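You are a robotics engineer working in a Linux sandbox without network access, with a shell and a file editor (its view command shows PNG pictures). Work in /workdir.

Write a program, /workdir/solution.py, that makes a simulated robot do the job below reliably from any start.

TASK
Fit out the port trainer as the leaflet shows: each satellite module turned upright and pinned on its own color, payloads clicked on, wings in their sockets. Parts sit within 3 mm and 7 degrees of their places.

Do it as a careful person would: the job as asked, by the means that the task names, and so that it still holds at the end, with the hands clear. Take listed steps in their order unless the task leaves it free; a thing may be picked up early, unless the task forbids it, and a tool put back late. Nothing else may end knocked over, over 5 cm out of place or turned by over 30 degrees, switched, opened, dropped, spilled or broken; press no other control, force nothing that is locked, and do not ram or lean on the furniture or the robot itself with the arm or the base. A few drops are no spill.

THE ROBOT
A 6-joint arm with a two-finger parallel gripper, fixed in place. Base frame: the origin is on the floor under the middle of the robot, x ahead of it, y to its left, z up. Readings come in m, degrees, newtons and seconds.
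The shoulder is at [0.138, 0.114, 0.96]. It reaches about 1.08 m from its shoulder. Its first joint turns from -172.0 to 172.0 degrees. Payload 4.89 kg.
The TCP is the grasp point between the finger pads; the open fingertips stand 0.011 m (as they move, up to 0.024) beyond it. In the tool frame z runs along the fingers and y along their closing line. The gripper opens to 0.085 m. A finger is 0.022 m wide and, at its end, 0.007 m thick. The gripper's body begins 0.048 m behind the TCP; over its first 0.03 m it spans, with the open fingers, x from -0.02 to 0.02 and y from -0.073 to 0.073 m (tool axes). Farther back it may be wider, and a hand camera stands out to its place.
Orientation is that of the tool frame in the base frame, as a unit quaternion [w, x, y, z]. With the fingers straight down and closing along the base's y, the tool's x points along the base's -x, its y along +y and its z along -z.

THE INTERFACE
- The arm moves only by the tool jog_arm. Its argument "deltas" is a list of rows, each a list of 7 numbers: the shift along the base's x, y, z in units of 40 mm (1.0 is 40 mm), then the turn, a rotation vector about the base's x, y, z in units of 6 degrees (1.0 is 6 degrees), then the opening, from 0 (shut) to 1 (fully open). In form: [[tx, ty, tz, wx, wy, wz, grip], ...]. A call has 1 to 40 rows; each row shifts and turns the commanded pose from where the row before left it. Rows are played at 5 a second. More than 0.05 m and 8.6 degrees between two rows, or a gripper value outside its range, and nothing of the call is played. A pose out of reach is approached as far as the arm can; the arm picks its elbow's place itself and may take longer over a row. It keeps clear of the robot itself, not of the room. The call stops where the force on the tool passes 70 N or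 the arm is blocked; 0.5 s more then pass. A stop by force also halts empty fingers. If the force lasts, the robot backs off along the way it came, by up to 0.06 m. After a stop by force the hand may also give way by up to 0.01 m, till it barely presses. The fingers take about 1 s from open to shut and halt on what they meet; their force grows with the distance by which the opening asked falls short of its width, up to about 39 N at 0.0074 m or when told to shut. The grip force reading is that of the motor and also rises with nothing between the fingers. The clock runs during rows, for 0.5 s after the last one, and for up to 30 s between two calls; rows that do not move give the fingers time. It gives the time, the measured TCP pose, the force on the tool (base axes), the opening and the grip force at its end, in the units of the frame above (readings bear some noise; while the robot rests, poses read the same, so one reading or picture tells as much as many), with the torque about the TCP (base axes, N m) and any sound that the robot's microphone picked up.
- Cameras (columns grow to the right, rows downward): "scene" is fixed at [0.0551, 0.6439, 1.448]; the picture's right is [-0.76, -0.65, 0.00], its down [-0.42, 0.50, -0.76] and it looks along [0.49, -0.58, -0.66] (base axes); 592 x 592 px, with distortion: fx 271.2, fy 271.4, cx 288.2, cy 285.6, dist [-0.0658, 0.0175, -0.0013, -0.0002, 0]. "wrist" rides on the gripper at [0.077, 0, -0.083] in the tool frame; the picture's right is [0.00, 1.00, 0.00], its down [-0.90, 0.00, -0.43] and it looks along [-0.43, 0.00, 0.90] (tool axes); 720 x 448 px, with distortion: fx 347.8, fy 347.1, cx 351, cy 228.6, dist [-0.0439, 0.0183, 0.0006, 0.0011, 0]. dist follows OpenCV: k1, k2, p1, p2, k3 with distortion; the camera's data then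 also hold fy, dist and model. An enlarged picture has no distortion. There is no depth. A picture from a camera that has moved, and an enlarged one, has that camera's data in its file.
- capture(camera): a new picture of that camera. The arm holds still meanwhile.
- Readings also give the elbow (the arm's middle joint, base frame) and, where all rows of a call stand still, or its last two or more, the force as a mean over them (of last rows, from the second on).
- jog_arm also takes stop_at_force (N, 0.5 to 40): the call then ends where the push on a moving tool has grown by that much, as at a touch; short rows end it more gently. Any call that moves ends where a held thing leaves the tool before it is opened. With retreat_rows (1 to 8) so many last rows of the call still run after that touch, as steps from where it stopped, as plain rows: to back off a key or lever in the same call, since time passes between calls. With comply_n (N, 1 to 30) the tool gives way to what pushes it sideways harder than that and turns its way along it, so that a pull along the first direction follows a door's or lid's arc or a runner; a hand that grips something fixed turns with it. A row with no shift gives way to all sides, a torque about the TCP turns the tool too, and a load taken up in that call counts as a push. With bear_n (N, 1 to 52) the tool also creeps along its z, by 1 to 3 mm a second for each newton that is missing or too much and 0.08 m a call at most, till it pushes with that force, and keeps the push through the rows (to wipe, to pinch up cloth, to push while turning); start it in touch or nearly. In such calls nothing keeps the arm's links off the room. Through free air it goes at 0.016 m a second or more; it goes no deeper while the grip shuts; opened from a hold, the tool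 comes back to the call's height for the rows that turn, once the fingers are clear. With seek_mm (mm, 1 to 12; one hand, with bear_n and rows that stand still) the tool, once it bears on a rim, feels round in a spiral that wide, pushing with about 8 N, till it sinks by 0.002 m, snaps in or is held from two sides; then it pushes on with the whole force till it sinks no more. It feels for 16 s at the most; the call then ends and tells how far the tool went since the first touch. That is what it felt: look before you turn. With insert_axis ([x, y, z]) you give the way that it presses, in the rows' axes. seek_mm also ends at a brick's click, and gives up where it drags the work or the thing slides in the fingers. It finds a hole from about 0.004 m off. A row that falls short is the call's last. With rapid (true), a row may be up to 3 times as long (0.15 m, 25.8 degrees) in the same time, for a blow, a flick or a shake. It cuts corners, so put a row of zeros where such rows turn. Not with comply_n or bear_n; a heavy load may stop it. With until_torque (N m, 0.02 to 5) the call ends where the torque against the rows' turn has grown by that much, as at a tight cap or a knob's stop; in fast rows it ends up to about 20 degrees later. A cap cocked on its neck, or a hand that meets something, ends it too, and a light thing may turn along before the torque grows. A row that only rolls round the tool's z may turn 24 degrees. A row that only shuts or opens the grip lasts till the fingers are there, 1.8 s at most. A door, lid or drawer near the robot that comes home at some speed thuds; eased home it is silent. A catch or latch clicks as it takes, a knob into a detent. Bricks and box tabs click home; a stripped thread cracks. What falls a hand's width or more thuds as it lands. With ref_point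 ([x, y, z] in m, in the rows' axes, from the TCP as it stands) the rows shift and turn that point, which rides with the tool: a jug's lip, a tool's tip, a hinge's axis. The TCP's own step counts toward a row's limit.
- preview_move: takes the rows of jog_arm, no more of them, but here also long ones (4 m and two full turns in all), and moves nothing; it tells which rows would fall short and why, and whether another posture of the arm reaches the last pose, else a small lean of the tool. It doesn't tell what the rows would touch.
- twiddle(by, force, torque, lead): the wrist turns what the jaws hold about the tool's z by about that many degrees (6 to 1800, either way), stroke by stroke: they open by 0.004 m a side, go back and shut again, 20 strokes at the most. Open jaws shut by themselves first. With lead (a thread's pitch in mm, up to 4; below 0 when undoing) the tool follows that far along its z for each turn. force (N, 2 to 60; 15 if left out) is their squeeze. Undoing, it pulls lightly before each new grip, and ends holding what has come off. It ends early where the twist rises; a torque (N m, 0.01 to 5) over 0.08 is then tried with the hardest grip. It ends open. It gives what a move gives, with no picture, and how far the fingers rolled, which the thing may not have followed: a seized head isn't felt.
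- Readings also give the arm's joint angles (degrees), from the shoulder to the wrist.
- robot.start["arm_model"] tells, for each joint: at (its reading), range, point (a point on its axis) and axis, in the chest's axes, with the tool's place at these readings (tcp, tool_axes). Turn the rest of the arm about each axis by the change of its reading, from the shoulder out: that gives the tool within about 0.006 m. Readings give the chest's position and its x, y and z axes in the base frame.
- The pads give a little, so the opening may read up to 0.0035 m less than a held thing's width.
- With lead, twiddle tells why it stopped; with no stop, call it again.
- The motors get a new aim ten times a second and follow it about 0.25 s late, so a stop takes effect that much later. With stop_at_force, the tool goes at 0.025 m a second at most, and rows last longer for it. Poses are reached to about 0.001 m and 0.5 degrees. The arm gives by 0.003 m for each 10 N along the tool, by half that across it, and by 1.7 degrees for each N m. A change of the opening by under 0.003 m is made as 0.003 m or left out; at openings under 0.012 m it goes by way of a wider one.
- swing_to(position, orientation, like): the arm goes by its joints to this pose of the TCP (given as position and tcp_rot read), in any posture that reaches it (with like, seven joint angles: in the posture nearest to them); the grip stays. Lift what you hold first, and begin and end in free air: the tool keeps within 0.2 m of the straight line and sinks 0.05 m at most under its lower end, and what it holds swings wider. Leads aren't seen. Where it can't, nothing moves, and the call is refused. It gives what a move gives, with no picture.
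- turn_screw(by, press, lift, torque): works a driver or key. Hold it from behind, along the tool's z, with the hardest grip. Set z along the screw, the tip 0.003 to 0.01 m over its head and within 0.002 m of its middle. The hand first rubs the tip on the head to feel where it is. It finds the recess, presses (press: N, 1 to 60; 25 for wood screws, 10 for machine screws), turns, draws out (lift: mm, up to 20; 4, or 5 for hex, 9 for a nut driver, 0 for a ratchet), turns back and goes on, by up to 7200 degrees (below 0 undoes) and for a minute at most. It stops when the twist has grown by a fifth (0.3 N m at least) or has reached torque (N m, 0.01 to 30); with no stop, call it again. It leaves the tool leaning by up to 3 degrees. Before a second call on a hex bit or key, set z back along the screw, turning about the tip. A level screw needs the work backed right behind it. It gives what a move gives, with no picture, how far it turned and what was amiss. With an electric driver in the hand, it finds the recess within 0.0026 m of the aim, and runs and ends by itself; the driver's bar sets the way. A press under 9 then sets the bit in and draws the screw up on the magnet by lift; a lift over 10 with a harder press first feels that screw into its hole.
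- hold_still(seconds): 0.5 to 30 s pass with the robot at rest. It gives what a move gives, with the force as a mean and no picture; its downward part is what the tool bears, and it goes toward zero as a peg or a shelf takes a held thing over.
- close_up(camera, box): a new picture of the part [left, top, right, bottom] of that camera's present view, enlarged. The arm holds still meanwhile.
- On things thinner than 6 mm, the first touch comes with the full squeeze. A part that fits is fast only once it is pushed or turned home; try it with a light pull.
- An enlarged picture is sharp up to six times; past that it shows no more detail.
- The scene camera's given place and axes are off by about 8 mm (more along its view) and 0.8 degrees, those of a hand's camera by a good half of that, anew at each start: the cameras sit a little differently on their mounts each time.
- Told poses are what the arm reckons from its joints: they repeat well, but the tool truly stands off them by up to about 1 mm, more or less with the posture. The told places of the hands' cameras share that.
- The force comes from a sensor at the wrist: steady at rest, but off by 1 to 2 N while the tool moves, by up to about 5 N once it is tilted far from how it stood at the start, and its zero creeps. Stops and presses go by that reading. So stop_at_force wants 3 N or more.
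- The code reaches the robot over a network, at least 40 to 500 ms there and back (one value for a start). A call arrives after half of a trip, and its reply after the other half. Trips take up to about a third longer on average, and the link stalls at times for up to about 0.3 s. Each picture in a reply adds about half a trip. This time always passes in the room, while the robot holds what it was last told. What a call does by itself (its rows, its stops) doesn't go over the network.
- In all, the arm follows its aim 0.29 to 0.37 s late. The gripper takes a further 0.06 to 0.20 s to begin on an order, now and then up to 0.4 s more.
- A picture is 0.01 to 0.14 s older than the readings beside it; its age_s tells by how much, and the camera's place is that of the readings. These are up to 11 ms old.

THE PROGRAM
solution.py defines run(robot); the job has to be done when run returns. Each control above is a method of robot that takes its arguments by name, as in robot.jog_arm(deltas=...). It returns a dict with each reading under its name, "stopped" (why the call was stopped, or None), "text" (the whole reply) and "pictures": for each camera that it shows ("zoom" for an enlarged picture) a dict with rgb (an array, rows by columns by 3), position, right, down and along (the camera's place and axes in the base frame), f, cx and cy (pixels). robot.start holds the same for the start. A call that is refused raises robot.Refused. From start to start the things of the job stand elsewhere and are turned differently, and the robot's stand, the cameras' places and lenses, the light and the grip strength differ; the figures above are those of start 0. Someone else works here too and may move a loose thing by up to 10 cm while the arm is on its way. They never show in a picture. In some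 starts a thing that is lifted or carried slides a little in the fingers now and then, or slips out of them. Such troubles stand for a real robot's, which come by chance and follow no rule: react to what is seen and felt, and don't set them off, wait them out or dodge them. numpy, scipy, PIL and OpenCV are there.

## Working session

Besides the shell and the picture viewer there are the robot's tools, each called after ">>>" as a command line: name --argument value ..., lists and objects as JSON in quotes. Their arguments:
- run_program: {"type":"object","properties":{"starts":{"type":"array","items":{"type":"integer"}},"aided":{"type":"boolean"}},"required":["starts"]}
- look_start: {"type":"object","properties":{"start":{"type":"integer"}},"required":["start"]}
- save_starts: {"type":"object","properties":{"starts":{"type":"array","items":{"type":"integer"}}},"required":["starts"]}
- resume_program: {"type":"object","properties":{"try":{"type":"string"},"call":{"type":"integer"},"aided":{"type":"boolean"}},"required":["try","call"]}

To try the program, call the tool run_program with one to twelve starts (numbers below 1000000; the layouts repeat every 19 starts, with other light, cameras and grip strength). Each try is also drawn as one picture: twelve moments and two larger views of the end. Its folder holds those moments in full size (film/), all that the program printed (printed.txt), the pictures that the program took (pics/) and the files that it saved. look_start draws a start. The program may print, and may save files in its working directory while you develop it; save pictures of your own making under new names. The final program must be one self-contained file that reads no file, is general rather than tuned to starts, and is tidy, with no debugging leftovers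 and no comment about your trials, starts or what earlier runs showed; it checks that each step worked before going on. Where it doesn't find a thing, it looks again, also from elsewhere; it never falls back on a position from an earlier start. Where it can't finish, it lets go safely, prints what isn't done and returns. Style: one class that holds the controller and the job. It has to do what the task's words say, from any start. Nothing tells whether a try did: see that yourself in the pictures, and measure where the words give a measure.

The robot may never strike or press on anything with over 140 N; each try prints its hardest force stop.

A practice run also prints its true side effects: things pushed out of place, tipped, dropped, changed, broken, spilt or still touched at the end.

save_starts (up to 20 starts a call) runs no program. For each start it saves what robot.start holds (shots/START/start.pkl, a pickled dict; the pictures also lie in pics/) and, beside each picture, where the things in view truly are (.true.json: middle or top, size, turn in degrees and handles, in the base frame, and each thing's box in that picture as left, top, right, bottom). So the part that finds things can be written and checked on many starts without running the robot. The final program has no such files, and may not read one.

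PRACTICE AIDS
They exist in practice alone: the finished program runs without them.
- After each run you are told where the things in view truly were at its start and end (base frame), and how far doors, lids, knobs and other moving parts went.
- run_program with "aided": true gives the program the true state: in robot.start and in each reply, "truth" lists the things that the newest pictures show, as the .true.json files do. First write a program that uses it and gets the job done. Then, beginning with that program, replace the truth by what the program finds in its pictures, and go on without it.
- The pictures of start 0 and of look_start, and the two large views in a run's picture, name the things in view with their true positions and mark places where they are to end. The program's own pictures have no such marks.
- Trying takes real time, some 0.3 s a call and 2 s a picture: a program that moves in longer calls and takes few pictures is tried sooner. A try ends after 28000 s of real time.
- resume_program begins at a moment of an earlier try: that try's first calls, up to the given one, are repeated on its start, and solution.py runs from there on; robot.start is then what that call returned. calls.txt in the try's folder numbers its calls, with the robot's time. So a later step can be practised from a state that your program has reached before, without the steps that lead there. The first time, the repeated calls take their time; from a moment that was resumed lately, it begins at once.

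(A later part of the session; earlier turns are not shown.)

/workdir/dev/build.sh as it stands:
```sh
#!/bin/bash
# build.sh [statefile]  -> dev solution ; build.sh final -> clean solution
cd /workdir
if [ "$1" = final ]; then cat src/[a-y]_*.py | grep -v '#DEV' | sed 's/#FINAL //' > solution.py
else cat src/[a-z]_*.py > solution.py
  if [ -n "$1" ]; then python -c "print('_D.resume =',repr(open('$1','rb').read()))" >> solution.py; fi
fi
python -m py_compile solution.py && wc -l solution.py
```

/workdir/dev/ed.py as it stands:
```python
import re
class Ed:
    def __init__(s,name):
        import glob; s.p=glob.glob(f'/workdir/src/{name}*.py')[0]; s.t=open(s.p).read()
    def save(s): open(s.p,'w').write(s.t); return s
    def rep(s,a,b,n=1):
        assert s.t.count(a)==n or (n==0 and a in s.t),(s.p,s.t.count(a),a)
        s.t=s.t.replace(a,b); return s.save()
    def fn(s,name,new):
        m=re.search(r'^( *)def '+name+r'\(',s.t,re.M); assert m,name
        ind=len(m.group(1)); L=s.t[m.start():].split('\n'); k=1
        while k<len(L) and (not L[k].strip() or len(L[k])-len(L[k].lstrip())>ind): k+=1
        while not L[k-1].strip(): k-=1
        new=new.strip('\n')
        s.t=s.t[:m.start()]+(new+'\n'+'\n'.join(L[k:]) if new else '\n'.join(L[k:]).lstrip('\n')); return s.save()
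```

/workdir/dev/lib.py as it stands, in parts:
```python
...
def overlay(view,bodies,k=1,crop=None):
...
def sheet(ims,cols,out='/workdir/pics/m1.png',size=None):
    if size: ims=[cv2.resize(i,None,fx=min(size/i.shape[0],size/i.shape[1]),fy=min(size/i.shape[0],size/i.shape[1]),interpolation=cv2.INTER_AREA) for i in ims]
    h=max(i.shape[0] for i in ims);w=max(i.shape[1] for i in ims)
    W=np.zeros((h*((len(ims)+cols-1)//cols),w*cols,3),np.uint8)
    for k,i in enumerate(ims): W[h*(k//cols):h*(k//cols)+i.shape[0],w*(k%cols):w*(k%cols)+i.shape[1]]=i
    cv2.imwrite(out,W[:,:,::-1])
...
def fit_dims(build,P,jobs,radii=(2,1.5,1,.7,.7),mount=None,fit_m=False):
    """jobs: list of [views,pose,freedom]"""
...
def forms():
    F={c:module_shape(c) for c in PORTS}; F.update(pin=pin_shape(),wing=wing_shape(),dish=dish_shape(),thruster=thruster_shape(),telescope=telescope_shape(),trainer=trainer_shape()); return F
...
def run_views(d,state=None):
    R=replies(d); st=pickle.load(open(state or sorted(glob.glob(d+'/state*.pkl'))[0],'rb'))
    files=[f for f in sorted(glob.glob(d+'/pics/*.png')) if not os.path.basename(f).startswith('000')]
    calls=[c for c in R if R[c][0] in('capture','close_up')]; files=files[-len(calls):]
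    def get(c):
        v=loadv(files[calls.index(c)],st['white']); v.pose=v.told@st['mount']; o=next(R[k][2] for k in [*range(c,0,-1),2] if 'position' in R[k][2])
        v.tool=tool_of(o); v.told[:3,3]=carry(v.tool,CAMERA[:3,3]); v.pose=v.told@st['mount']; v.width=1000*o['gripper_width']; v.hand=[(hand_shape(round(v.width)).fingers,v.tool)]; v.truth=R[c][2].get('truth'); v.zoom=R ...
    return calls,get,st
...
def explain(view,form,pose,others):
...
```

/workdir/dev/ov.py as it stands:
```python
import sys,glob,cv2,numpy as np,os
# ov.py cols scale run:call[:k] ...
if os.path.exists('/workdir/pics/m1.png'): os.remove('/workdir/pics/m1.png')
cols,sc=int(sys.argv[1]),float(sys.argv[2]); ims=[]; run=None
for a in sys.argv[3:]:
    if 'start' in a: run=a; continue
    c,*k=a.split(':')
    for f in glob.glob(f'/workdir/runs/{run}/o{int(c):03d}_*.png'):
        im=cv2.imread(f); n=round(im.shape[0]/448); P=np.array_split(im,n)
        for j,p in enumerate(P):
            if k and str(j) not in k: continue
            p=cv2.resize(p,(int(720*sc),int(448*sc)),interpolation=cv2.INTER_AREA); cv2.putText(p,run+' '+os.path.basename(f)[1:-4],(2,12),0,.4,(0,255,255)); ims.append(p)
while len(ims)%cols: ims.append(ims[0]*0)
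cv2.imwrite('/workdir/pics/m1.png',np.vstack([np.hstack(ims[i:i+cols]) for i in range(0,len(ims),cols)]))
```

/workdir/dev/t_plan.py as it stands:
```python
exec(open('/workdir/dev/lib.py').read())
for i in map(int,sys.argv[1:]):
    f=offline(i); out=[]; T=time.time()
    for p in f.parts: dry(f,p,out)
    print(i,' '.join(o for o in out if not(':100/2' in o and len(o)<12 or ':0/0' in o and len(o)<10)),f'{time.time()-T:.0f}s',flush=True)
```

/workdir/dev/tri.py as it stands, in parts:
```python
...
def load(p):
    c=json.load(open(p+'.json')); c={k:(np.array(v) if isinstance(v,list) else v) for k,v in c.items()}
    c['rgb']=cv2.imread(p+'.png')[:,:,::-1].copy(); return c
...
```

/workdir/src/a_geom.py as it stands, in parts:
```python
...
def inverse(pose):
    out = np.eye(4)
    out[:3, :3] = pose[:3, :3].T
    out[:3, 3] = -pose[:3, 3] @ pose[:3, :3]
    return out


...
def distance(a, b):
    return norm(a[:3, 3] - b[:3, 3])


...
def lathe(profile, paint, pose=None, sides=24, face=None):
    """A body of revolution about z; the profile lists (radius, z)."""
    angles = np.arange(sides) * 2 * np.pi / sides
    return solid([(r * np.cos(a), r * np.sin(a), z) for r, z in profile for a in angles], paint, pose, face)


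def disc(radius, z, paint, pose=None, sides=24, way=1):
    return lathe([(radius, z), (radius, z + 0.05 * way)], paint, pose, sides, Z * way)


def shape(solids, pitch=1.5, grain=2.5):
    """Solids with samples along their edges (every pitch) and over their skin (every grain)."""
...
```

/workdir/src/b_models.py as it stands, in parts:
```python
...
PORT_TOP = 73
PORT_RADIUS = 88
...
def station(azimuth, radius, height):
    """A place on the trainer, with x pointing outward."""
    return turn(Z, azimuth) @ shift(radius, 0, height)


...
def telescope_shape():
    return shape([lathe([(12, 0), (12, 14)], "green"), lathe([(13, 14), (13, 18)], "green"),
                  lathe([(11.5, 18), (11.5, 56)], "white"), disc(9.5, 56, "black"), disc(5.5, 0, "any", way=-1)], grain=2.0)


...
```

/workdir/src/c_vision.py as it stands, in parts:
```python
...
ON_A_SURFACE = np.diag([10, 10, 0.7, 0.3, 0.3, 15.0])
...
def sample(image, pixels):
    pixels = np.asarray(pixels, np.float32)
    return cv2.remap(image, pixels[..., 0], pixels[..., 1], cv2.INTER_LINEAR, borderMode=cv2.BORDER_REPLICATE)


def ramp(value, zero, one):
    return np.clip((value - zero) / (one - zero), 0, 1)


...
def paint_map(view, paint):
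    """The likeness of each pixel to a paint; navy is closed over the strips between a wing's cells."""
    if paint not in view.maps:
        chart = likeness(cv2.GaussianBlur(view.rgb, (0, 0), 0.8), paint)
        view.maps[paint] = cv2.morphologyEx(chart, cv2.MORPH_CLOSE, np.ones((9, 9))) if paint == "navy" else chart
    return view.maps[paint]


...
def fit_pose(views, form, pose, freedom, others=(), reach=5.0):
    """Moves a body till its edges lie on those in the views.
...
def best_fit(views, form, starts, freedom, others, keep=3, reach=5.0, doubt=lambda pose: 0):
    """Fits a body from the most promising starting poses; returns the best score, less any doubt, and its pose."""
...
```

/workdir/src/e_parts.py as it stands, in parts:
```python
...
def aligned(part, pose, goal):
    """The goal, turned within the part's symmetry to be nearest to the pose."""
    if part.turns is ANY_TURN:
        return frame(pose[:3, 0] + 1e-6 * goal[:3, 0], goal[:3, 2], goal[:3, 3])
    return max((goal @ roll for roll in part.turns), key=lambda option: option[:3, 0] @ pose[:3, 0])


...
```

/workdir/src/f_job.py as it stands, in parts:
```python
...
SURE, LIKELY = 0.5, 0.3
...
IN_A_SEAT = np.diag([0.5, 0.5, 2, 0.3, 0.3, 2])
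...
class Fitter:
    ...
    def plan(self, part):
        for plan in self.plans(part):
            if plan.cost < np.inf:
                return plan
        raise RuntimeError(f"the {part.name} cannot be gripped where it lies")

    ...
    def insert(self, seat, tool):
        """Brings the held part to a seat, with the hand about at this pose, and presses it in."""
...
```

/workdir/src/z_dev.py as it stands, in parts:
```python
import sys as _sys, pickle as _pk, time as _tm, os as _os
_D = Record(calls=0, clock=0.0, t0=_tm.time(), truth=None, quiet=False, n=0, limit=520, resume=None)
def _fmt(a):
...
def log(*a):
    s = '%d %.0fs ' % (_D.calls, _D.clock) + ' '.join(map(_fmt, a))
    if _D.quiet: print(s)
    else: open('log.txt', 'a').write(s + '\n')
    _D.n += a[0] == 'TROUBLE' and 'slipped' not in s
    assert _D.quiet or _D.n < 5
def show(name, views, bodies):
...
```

View /workdir/start0/pics/000_scene.png

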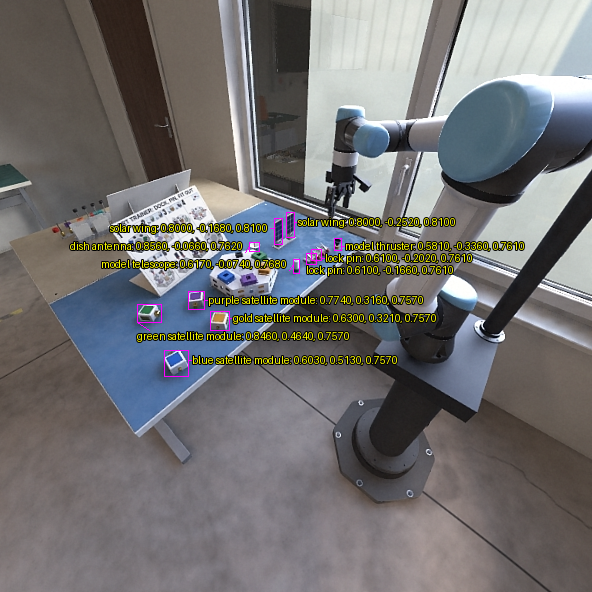

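```bash
cd /workdir && export OMP_NUM_THREADS=1 OPENBLAS_NUM_THREADS=1 && python dev/ov.py 2 0.8 012_start1 64 28 281 355 && cat > dev/t_gl.py <<'E'
exec(open('/workdir/dev/lib.py').read())
d='/workdir/runs/012_start1'
calls,get,st=run_views(d)
v=get(64); F=forms()
sts=sorted(glob.glob(d+'/state*.pkl'))
s=pickle.load(open([x for x in sts if int(x[-7:-4])<64][-1],'rb'))
for k,c in ((1,'blue'),(2,'gold')):
    p=s['parts'][k]['pose']; print(c,explain(v,F[c],p,[]), best_fit([v],F[c],[p],ON_A_SURFACE,[])[0], fit_pose([v],F[c],p,ON_A_SURFACE)[1])
print(v.white)
E
python dev/t_gl.py
```

```text
blue blue n115 f0.16 s0.00 hsv180/0.10/255 | brass n15 f0.40 s0.12 hsv75/0.12/126 | white n165 f0.90 s0.34 hsv217/0.08/165 => 0.40 0.4405374604854579 0.7547770700636943
gold brass n55 f0.61 s0.00 hsv76/0.18/78 | gold n74 f0.00 s0.00 hsv60/0.00/255 | white n181 f0.80 s0.33 hsv218/0.09/168 => 0.31 0.26942752408938087 0.7467948717948718
[0.8  0.86 1.  ]
```

View /workdir/pics/m1.png

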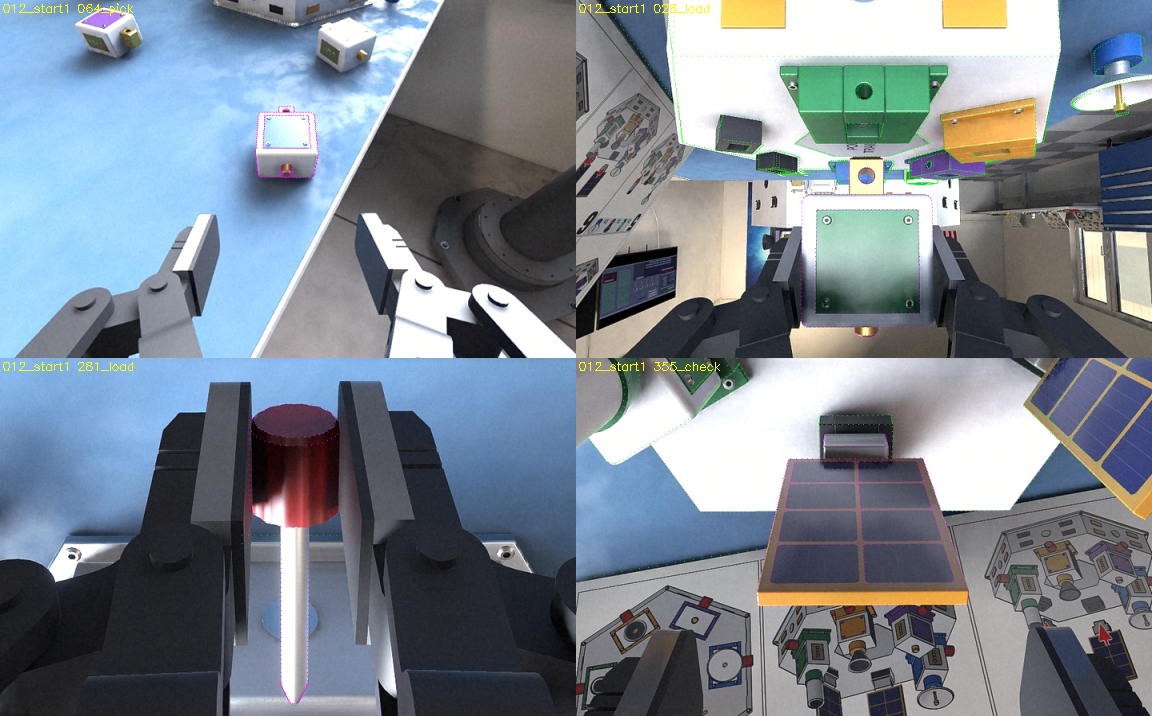

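```bash
cd /workdir && export OMP_NUM_THREADS=1 OPENBLAS_NUM_THREADS=1 && python - <<'E'
import sys; sys.path.insert(0,'dev')
from ed import Ed
c=Ed('c_')
c.rep('''    if paint == "steel":
''','''    if paint == "glare":
        return ramp(saturation, 0.30, 0.18) * ramp(value, 200, 235)
    if paint == "steel":
''')
c.rep('''        filled = sample(chart, pixels[area] + slides) @ facing[area] / facing[area].sum()
''','''        glare = sample(paint_map(view, "glare"), pixels[area] + slides)
        filled = np.maximum(sample(chart, pixels[area] + slides), 0.3 * glare) @ facing[area] / facing[area].sum()
''')
E
python dev/t_gl.py; grep -h "dish\|telescope" runs/012_start*/log.txt | grep "load\|check\|pick" | cut -c1-110
```

```text
blue blue n115 f0.16 s0.00 hsv180/0.10/255 | brass n15 f0.40 s0.12 hsv75/0.12/126 | white n165 f0.90 s0.34 hsv217/0.08/165 => 0.52 0.5561083567192199 0.7547770700636943
gold brass n55 f0.61 s0.00 hsv76/0.18/78 | gold n74 f0.00 s0.00 hsv60/0.00/255 | white n181 f0.80 s0.33 hsv218/0.09/168 => 0.50 0.4299018716486133 0.7467948717948718
[0.8  0.86 1.  ]
299 875s pick telescope 0.65 [-0.7 -0.3 0.4 -0.0 -0.0 -2.5] <[920.1 -205.9 739.5] z(0,-168) x-10>
305 891s load telescope 0.50 [0.3 0.5 0.2 -0.0 0.1 -0.0] 22.40
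311 904s check telescope 0.50 [1.1 0.5 0.1]
364 1027s check telescope 0.45 [0.9 -0.0 0.1]
406 1159s pick dish 0.77 [-0.6 0.4 0.6 0.1 -0.2 0.5] <[581.5 166.1 741.6] z(0,100) x0>
412 1174s load dish 0.56 [-1.2 1.3 1.3 -0.4 -0.8 0.0] 49.20
418 1188s check dish 0.63 [0.3 0.8 0.5]
427 1212s check dish 0.57 [0.3 1.3 0.4]
427 1212s check telescope 0.45 [0.9 0.1 0.1]
190 554s pick telescope 0.83 [-0.4 0.1 0.3 -0.1 0.1 -3.7] <[836.4 -141.5 739.9] z(0,-167) x-2>
196 569s load telescope 0.59 [0.2 0.1 0.1 -0.1 0.1 -0.1] 22.70
202 582s check telescope 0.74 [1.0 0.7 0.1]
220 628s pick dish 0.99 [-0.1 0.5 -0.0 -0.1 -0.2 1.0] <[670.6 -464.0 740.6] z(0,135) x2>
226 649s load dish 0.57 [1.0 -0.9 -0.5 0.3 1.2 -0.1] 49.70
232 662s check dish 0.62 [0.4 1.6 0.1]
269 755s check dish 0.64 [0.5 1.2 0.2]
269 755s check telescope 0.53 [0.4 0.1 0.1]
206 542s pick telescope 0.78 [-0.2 0.0 0.4 0.1 -0.0 0.2] <[564.3 9.2 740.7] z(0,151) x-2>
212 555s load telescope 0.60 [0.2 -0.2 0.3 -0.2 0.0 -0.0] 22.70
218 567s check telescope 0.62 [0.5 0.8 0.1]
236 610s pick dish 0.99 [0.2 -0.2 -0.0 -0.0 -0.2 1.7] <[563.5 325.3 741.0] z(0,127) x3>
242 623s load dish 0.62 [0.8 -0.3 -0.4 -0.3 0.9 0.0] 49.60
248 635s check dish 0.61 [0.6 1.2 0.6]
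285 719s check dish 0.66 [0.8 1.4 0.1]
285 719s check telescope 0.51 [0.4 0.3 0.1]
221 614s pick telescope 0.75 [-0.2 0.1 0.5 -0.0 -0.1 -7.7] <[668.7 -102.7 740.1] z(0,178) x-10>
227 628s load telescope 0.63 [0.2 -1.2 0.2 0.0 0.1 -0.0] 22.90
233 640s check telescope 0.70 [0.9 0.4 0.1]
251 680s pick dish 0.95 [-0.1 0.5 1.2 -0.1 -0.3 0.8] <[875.4 -46.2 742.2] z(1,-157) x-2>
257 694s load dish 0.57 [0.7 -1.6 0.3 -0.0 1.4 -0.0] 48.10
263 706s check dish 0.64 [0.2 2.2 0.5]
300 791s check dish 0.59 [0.5 1.0 0.5]
300 791s check telescope 0.38 [0.5 0.5 0.1]
```

```bash
cd /workdir && export OMP_NUM_THREADS=1 OPENBLAS_NUM_THREADS=1 && python dev/ov.py 2 0.9 012_start4 257 263 300:12
```

```text
(no output)
```

View /workdir/pics/m1.png

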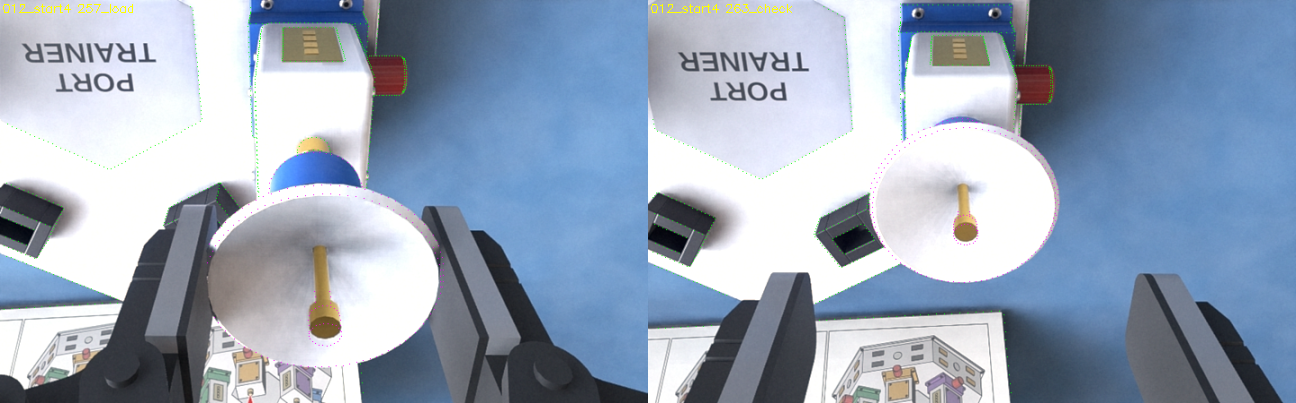

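```bash
cd /workdir && export OMP_NUM_THREADS=1 OPENBLAS_NUM_THREADS=1 && cat > dev/t_dish.py <<'E'
exec(open('/workdir/dev/lib.py').read())
J={1:(418,427),2:(232,269),3:(248,285),4:(263,300)}
jobs=[];tel=[]
for s,(a,b) in J.items():
    calls,get,st=run_views(f'/workdir/runs/012_start{s}')
    V=[get(a)]+[get(c) for c in calls if c<=b][-0:][:0]+[get(c) for c in [c for c in calls if c<=b][-4:]]
    pose=st['trainer']@station(90,PORT_RADIUS,PORT_TOP+50)
    jobs.append([V,pose,np.diag([1,1,1e-3,1e-3,1e-3,1e-3])])
    tel.append((V[1:],st['trainer']@station(-90,PORT_RADIUS,PORT_TOP+50)))
pickle.dump((jobs,tel),open('/tmp/dish.pkl','wb'))
def build(p):
    return shape([lathe([(p.rb, 0), (p.rb, p.hb)], "navy"), lathe([(6, 14), (6, 22)], "steel"),
                  lathe([(6, 22), (p.R, p.z1), (p.R2, p.z2)], "white"), lathe([(1.5, 33), (1.5, 40)], "brass"),
                  lathe([(p.rh, p.h0), (p.rh, p.h1)], "brass")], 0.8, grain=4.0)
for z1,z2 in((30,33),(31,34),(29,32)):
    P,f,_=fit_dims(build,dict(rb=12,hb=14,R=25,R2=24.9,z1=z1,z2=z2,rh=3,h0=40,h1=44),jobs,radii=(1.5,1.5,1,.7,.7))
sheet([overlay(v,[(f,j[1])],3 if v.zoom else 5,15) for j in jobs[1:3] for v in j[0]],5,size=270)
for V,p in tel:
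    for v in V: print(explain(v,telescope_shape(),p,[]))
    print(fit_pose(V,telescope_shape(),p,IN_A_SEAT,[],3)[1])
E
python dev/t_dish.py
```

```text
rb=11.83(0.01), hb=14.17(0.02), R=25.19(0.02), R2=25.19(0.01), z1=33.05(0.02), z2=33.46(0.01), rh=2.80(0.02), h0=40.18(0.04), h1=44.11(0.03)
rb=11.82(0.01), hb=14.15(0.02), R=25.12(0.01), R2=23.71(0.01), z1=32.94(0.01), z2=34.89(0.01), rh=2.80(0.02), h0=40.15(0.04), h1=44.04(0.03)
rb=11.83(0.01), hb=14.17(0.02), R=25.18(0.02), R2=25.19(0.01), z1=33.03(0.02), z2=33.46(0.01), rh=2.80(0.02), h0=40.18(0.04), h1=44.09(0.03)
black n21 f0.00 s0.00 hsv60/0.00/255 | green n97 f0.71 s0.17 hsv156/0.31/94 | white n207 f1.00 s0.76 hsv253/0.04/176 => 0.45
black n63 f0.45 s0.00 hsv223/0.30/82 | green n40 f0.22 s0.04 hsv152/0.17/129 | white n96 f0.99 s0.48 hsv242/0.03/203 => 0.47
black n37 f0.54 s0.00 hsv225/0.07/84 | green n77 f0.87 s0.18 hsv149/0.50/206 | white n175 f0.98 s0.53 hsv60/0.00/255 => 0.63
black n12 f0.63 s0.03 hsv234/0.12/85 | green n94 f0.83 s0.26 hsv151/0.35/111 | white n156 f0.96 s0.61 hsv239/0.06/183 => 0.58
0.7650273224043715
black n19 f0.00 s0.00 hsv60/0.03/255 | green n98 f0.78 s0.18 hsv148/0.38/93 | white n207 f1.00 s0.54 hsv60/0.05/184 => 0.56
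black n62 f0.91 s0.00 hsv229/0.18/49 | green n41 f0.41 s0.09 hsv139/0.23/98 | white n100 f0.99 s0.35 hsv53/0.08/179 => 0.69
black n35 f0.51 s0.00 hsv44/0.08/85 | green n79 f0.90 s0.18 hsv153/0.54/147 | white n178 f0.99 s0.45 hsv77/0.06/254 => 0.66
black n13 f0.81 s0.00 hsv30/0.06/68 | green n96 f0.84 s0.19 hsv151/0.43/87 | white n170 f0.99 s0.66 hsv178/0.06/173 => 0.59
0.7901907356948229
black n20 f0.00 s0.00 hsv60/0.02/255 | green n98 f0.82 s0.19 hsv148/0.41/82 | white n207 f1.00 s0.51 hsv215/0.04/169 => 0.58
black n63 f0.53 s0.00 hsv222/0.23/73 | green n40 f0.37 s0.05 hsv149/0.23/114 | white n97 f1.00 s0.39 hsv53/0.06/196 => 0.58
black n37 f0.57 s0.00 hsv60/0.07/82 | green n78 f0.89 s0.18 hsv151/0.53/163 | white n176 f0.98 s0.52 hsv60/0.00/255 => 0.64
black n7 f0.65 s0.00 hsv228/0.05/77 | green n92 f0.87 s0.20 hsv150/0.44/106 | white n146 f1.00 s0.50 hsv179/0.06/180 => 0.66
0.7818181818181819
black n18 f0.00 s0.00 hsv60/0.00/255 | green n100 f0.70 s0.17 hsv156/0.34/82 | white n208 f0.98 s0.74 hsv243/0.06/164 => 0.45
black n62 f0.41 s0.00 hsv222/0.27/81 | green n40 f0.28 s0.05 hsv155/0.18/125 | white n100 f1.00 s0.50 hsv258/0.04/216 => 0.49
black n34 f0.11 s0.00 hsv30/0.07/122 | green n80 f0.87 s0.19 hsv149/0.49/221 | white n180 f0.97 s0.49 hsv60/0.00/255 => 0.53
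black n6 f0.17 s0.00 hsv231/0.06/112 | green n97 f0.78 s0.17 hsv149/0.37/141 | white n154 f1.00 s0.71 hsv257/0.04/221 => 0.49
0.6927297668038409
```

View /workdir/pics/m1.png

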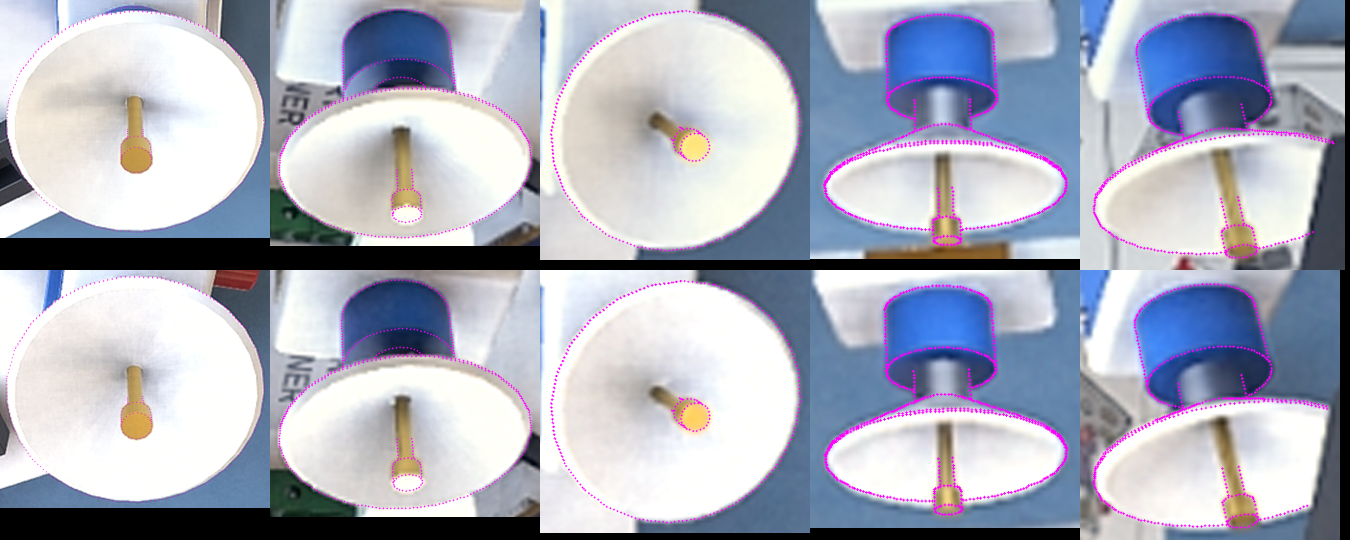

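```bash
cd /workdir && export OMP_NUM_THREADS=1 OPENBLAS_NUM_THREADS=1 && cat > dev/t_dish2.py <<'E'
exec(open('/workdir/dev/lib.py').read())
jobs,tel=pickle.load(open('/tmp/dish.pkl','rb'))
def build(p):
    return shape([lathe([(11.9, 0), (11.9, 14)], "navy"), lathe([(p.rn, 14), (p.rn, 21)], "steel"),
                  lathe([(5, p.z0), (25.1, 33), (23.7, 34.9)], "white"), lathe([(1.5, 34), (1.5, 40)], "brass"),
                  lathe([(2.8, 40), (2.8, 44)], "brass")], 0.8, grain=4.0)
P,f,_=fit_dims(build,dict(rn=5,z0=19.5),jobs,radii=(1.5,1,.7,.7))
sheet([overlay(v,[(f,j[1])],3 if v.zoom else 5,15) for j in jobs[1:2] for v in j[0]],5,size=270)
E
python dev/t_dish2.py
```

```text
rn=5.71(0.03), z0=21.90(0.03)
```

View /workdir/pics/m1.png

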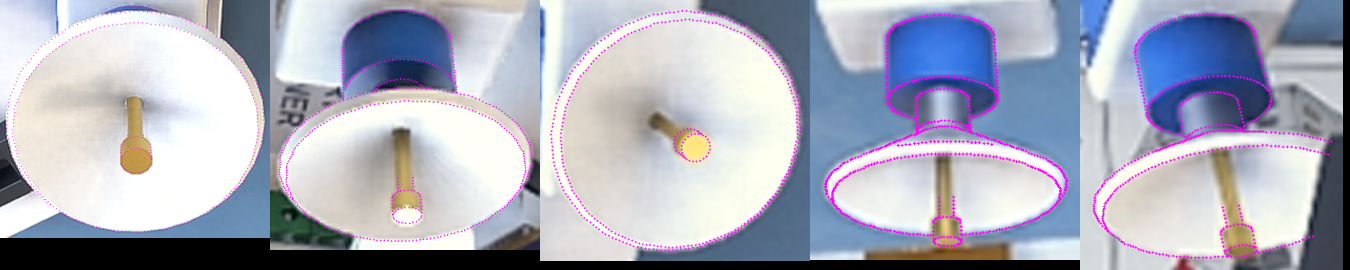

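```bash
cd /workdir && export OMP_NUM_THREADS=1 OPENBLAS_NUM_THREADS=1 && python - <<'E'
import sys; sys.path.insert(0,'dev')
from ed import Ed
b=Ed('b_')
b.fn('dish_shape','''
def dish_shape():
    return shape([lathe([(12, 0), (12, 14)], "navy"), lathe([(5.8, 14), (5.8, 22.3)], "steel"),
                  lathe([(5.8, 22.3), (25.1, 33), (23.7, 34.9)], "white"), lathe([(1.5, 34.9), (1.5, 40)], "brass"),
                  lathe([(2.8, 40), (2.8, 44)], "brass"), disc(5.5, 0, "any", way=-1)], grain=2.0)
''')
e=Ed('e_')
e.rep('(0, 67.6, 152.4), 50, 32, blue','(0, 68.3, 156.5), 50, 32.5, blue')
e.rep('last_seen=None, clues=[], snapped=False,','last_seen=None, clues=[], wariness=1.0, snapped=False,')
f=Ed('f_')
f.rep('''        if score > 0.42:
            part.pose, part.clues = pose, []
''','''        if score > 0.42:
            false_alarm = part.last_seen is not None and norm(pose[:3, 3] - part.last_seen) < 5
            part.pose, part.clues, part.wariness = pose, [], part.wariness / 2 if false_alarm else 1.0
''')
f.rep('''                if score < LIKELY or distance(pose, part.pose) > 5:''','''                if score < LIKELY * part.wariness or distance(pose, part.pose) > 5 / part.wariness:''')
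f.rep('''        pose = aligned(part, part.pose, pose)
        tool, part.pose = pose @ inverse(part.pose) @ plan.pick, pose
        if score < 0.4:
''','''        pose = aligned(part, part.pose, pose) if score > LIKELY else part.pose
        tool, part.pose = pose @ inverse(part.pose) @ plan.pick, pose
        if score < 0.4 * part.wariness:
''')
f.rep('for _ in range(10):','for _ in range(16):')
E
sed -i 's/limit=520/limit=600/; s/_D.n < 5/_D.n < 7/' src/z_dev.py; dev/build.sh && python dev/t_plan.py 5 6 2>&1 | cut -c1-400
```

```text
1602 solution.py
5 grm>:-105/7.2(4s) grm:-45/2.8 blm:-30/3.0 gom:-45/3.1 pum:-75/4.0 tht>:0/0.4(15s) 33s
6 grm:-45/2.8 blm:60/5.5 gom:-30/2.9 pum:-45/2.8 grp:100/3.0 tet>:15/1.1(15s) did:-30/1.8 riw:-30/2.1 26s
```

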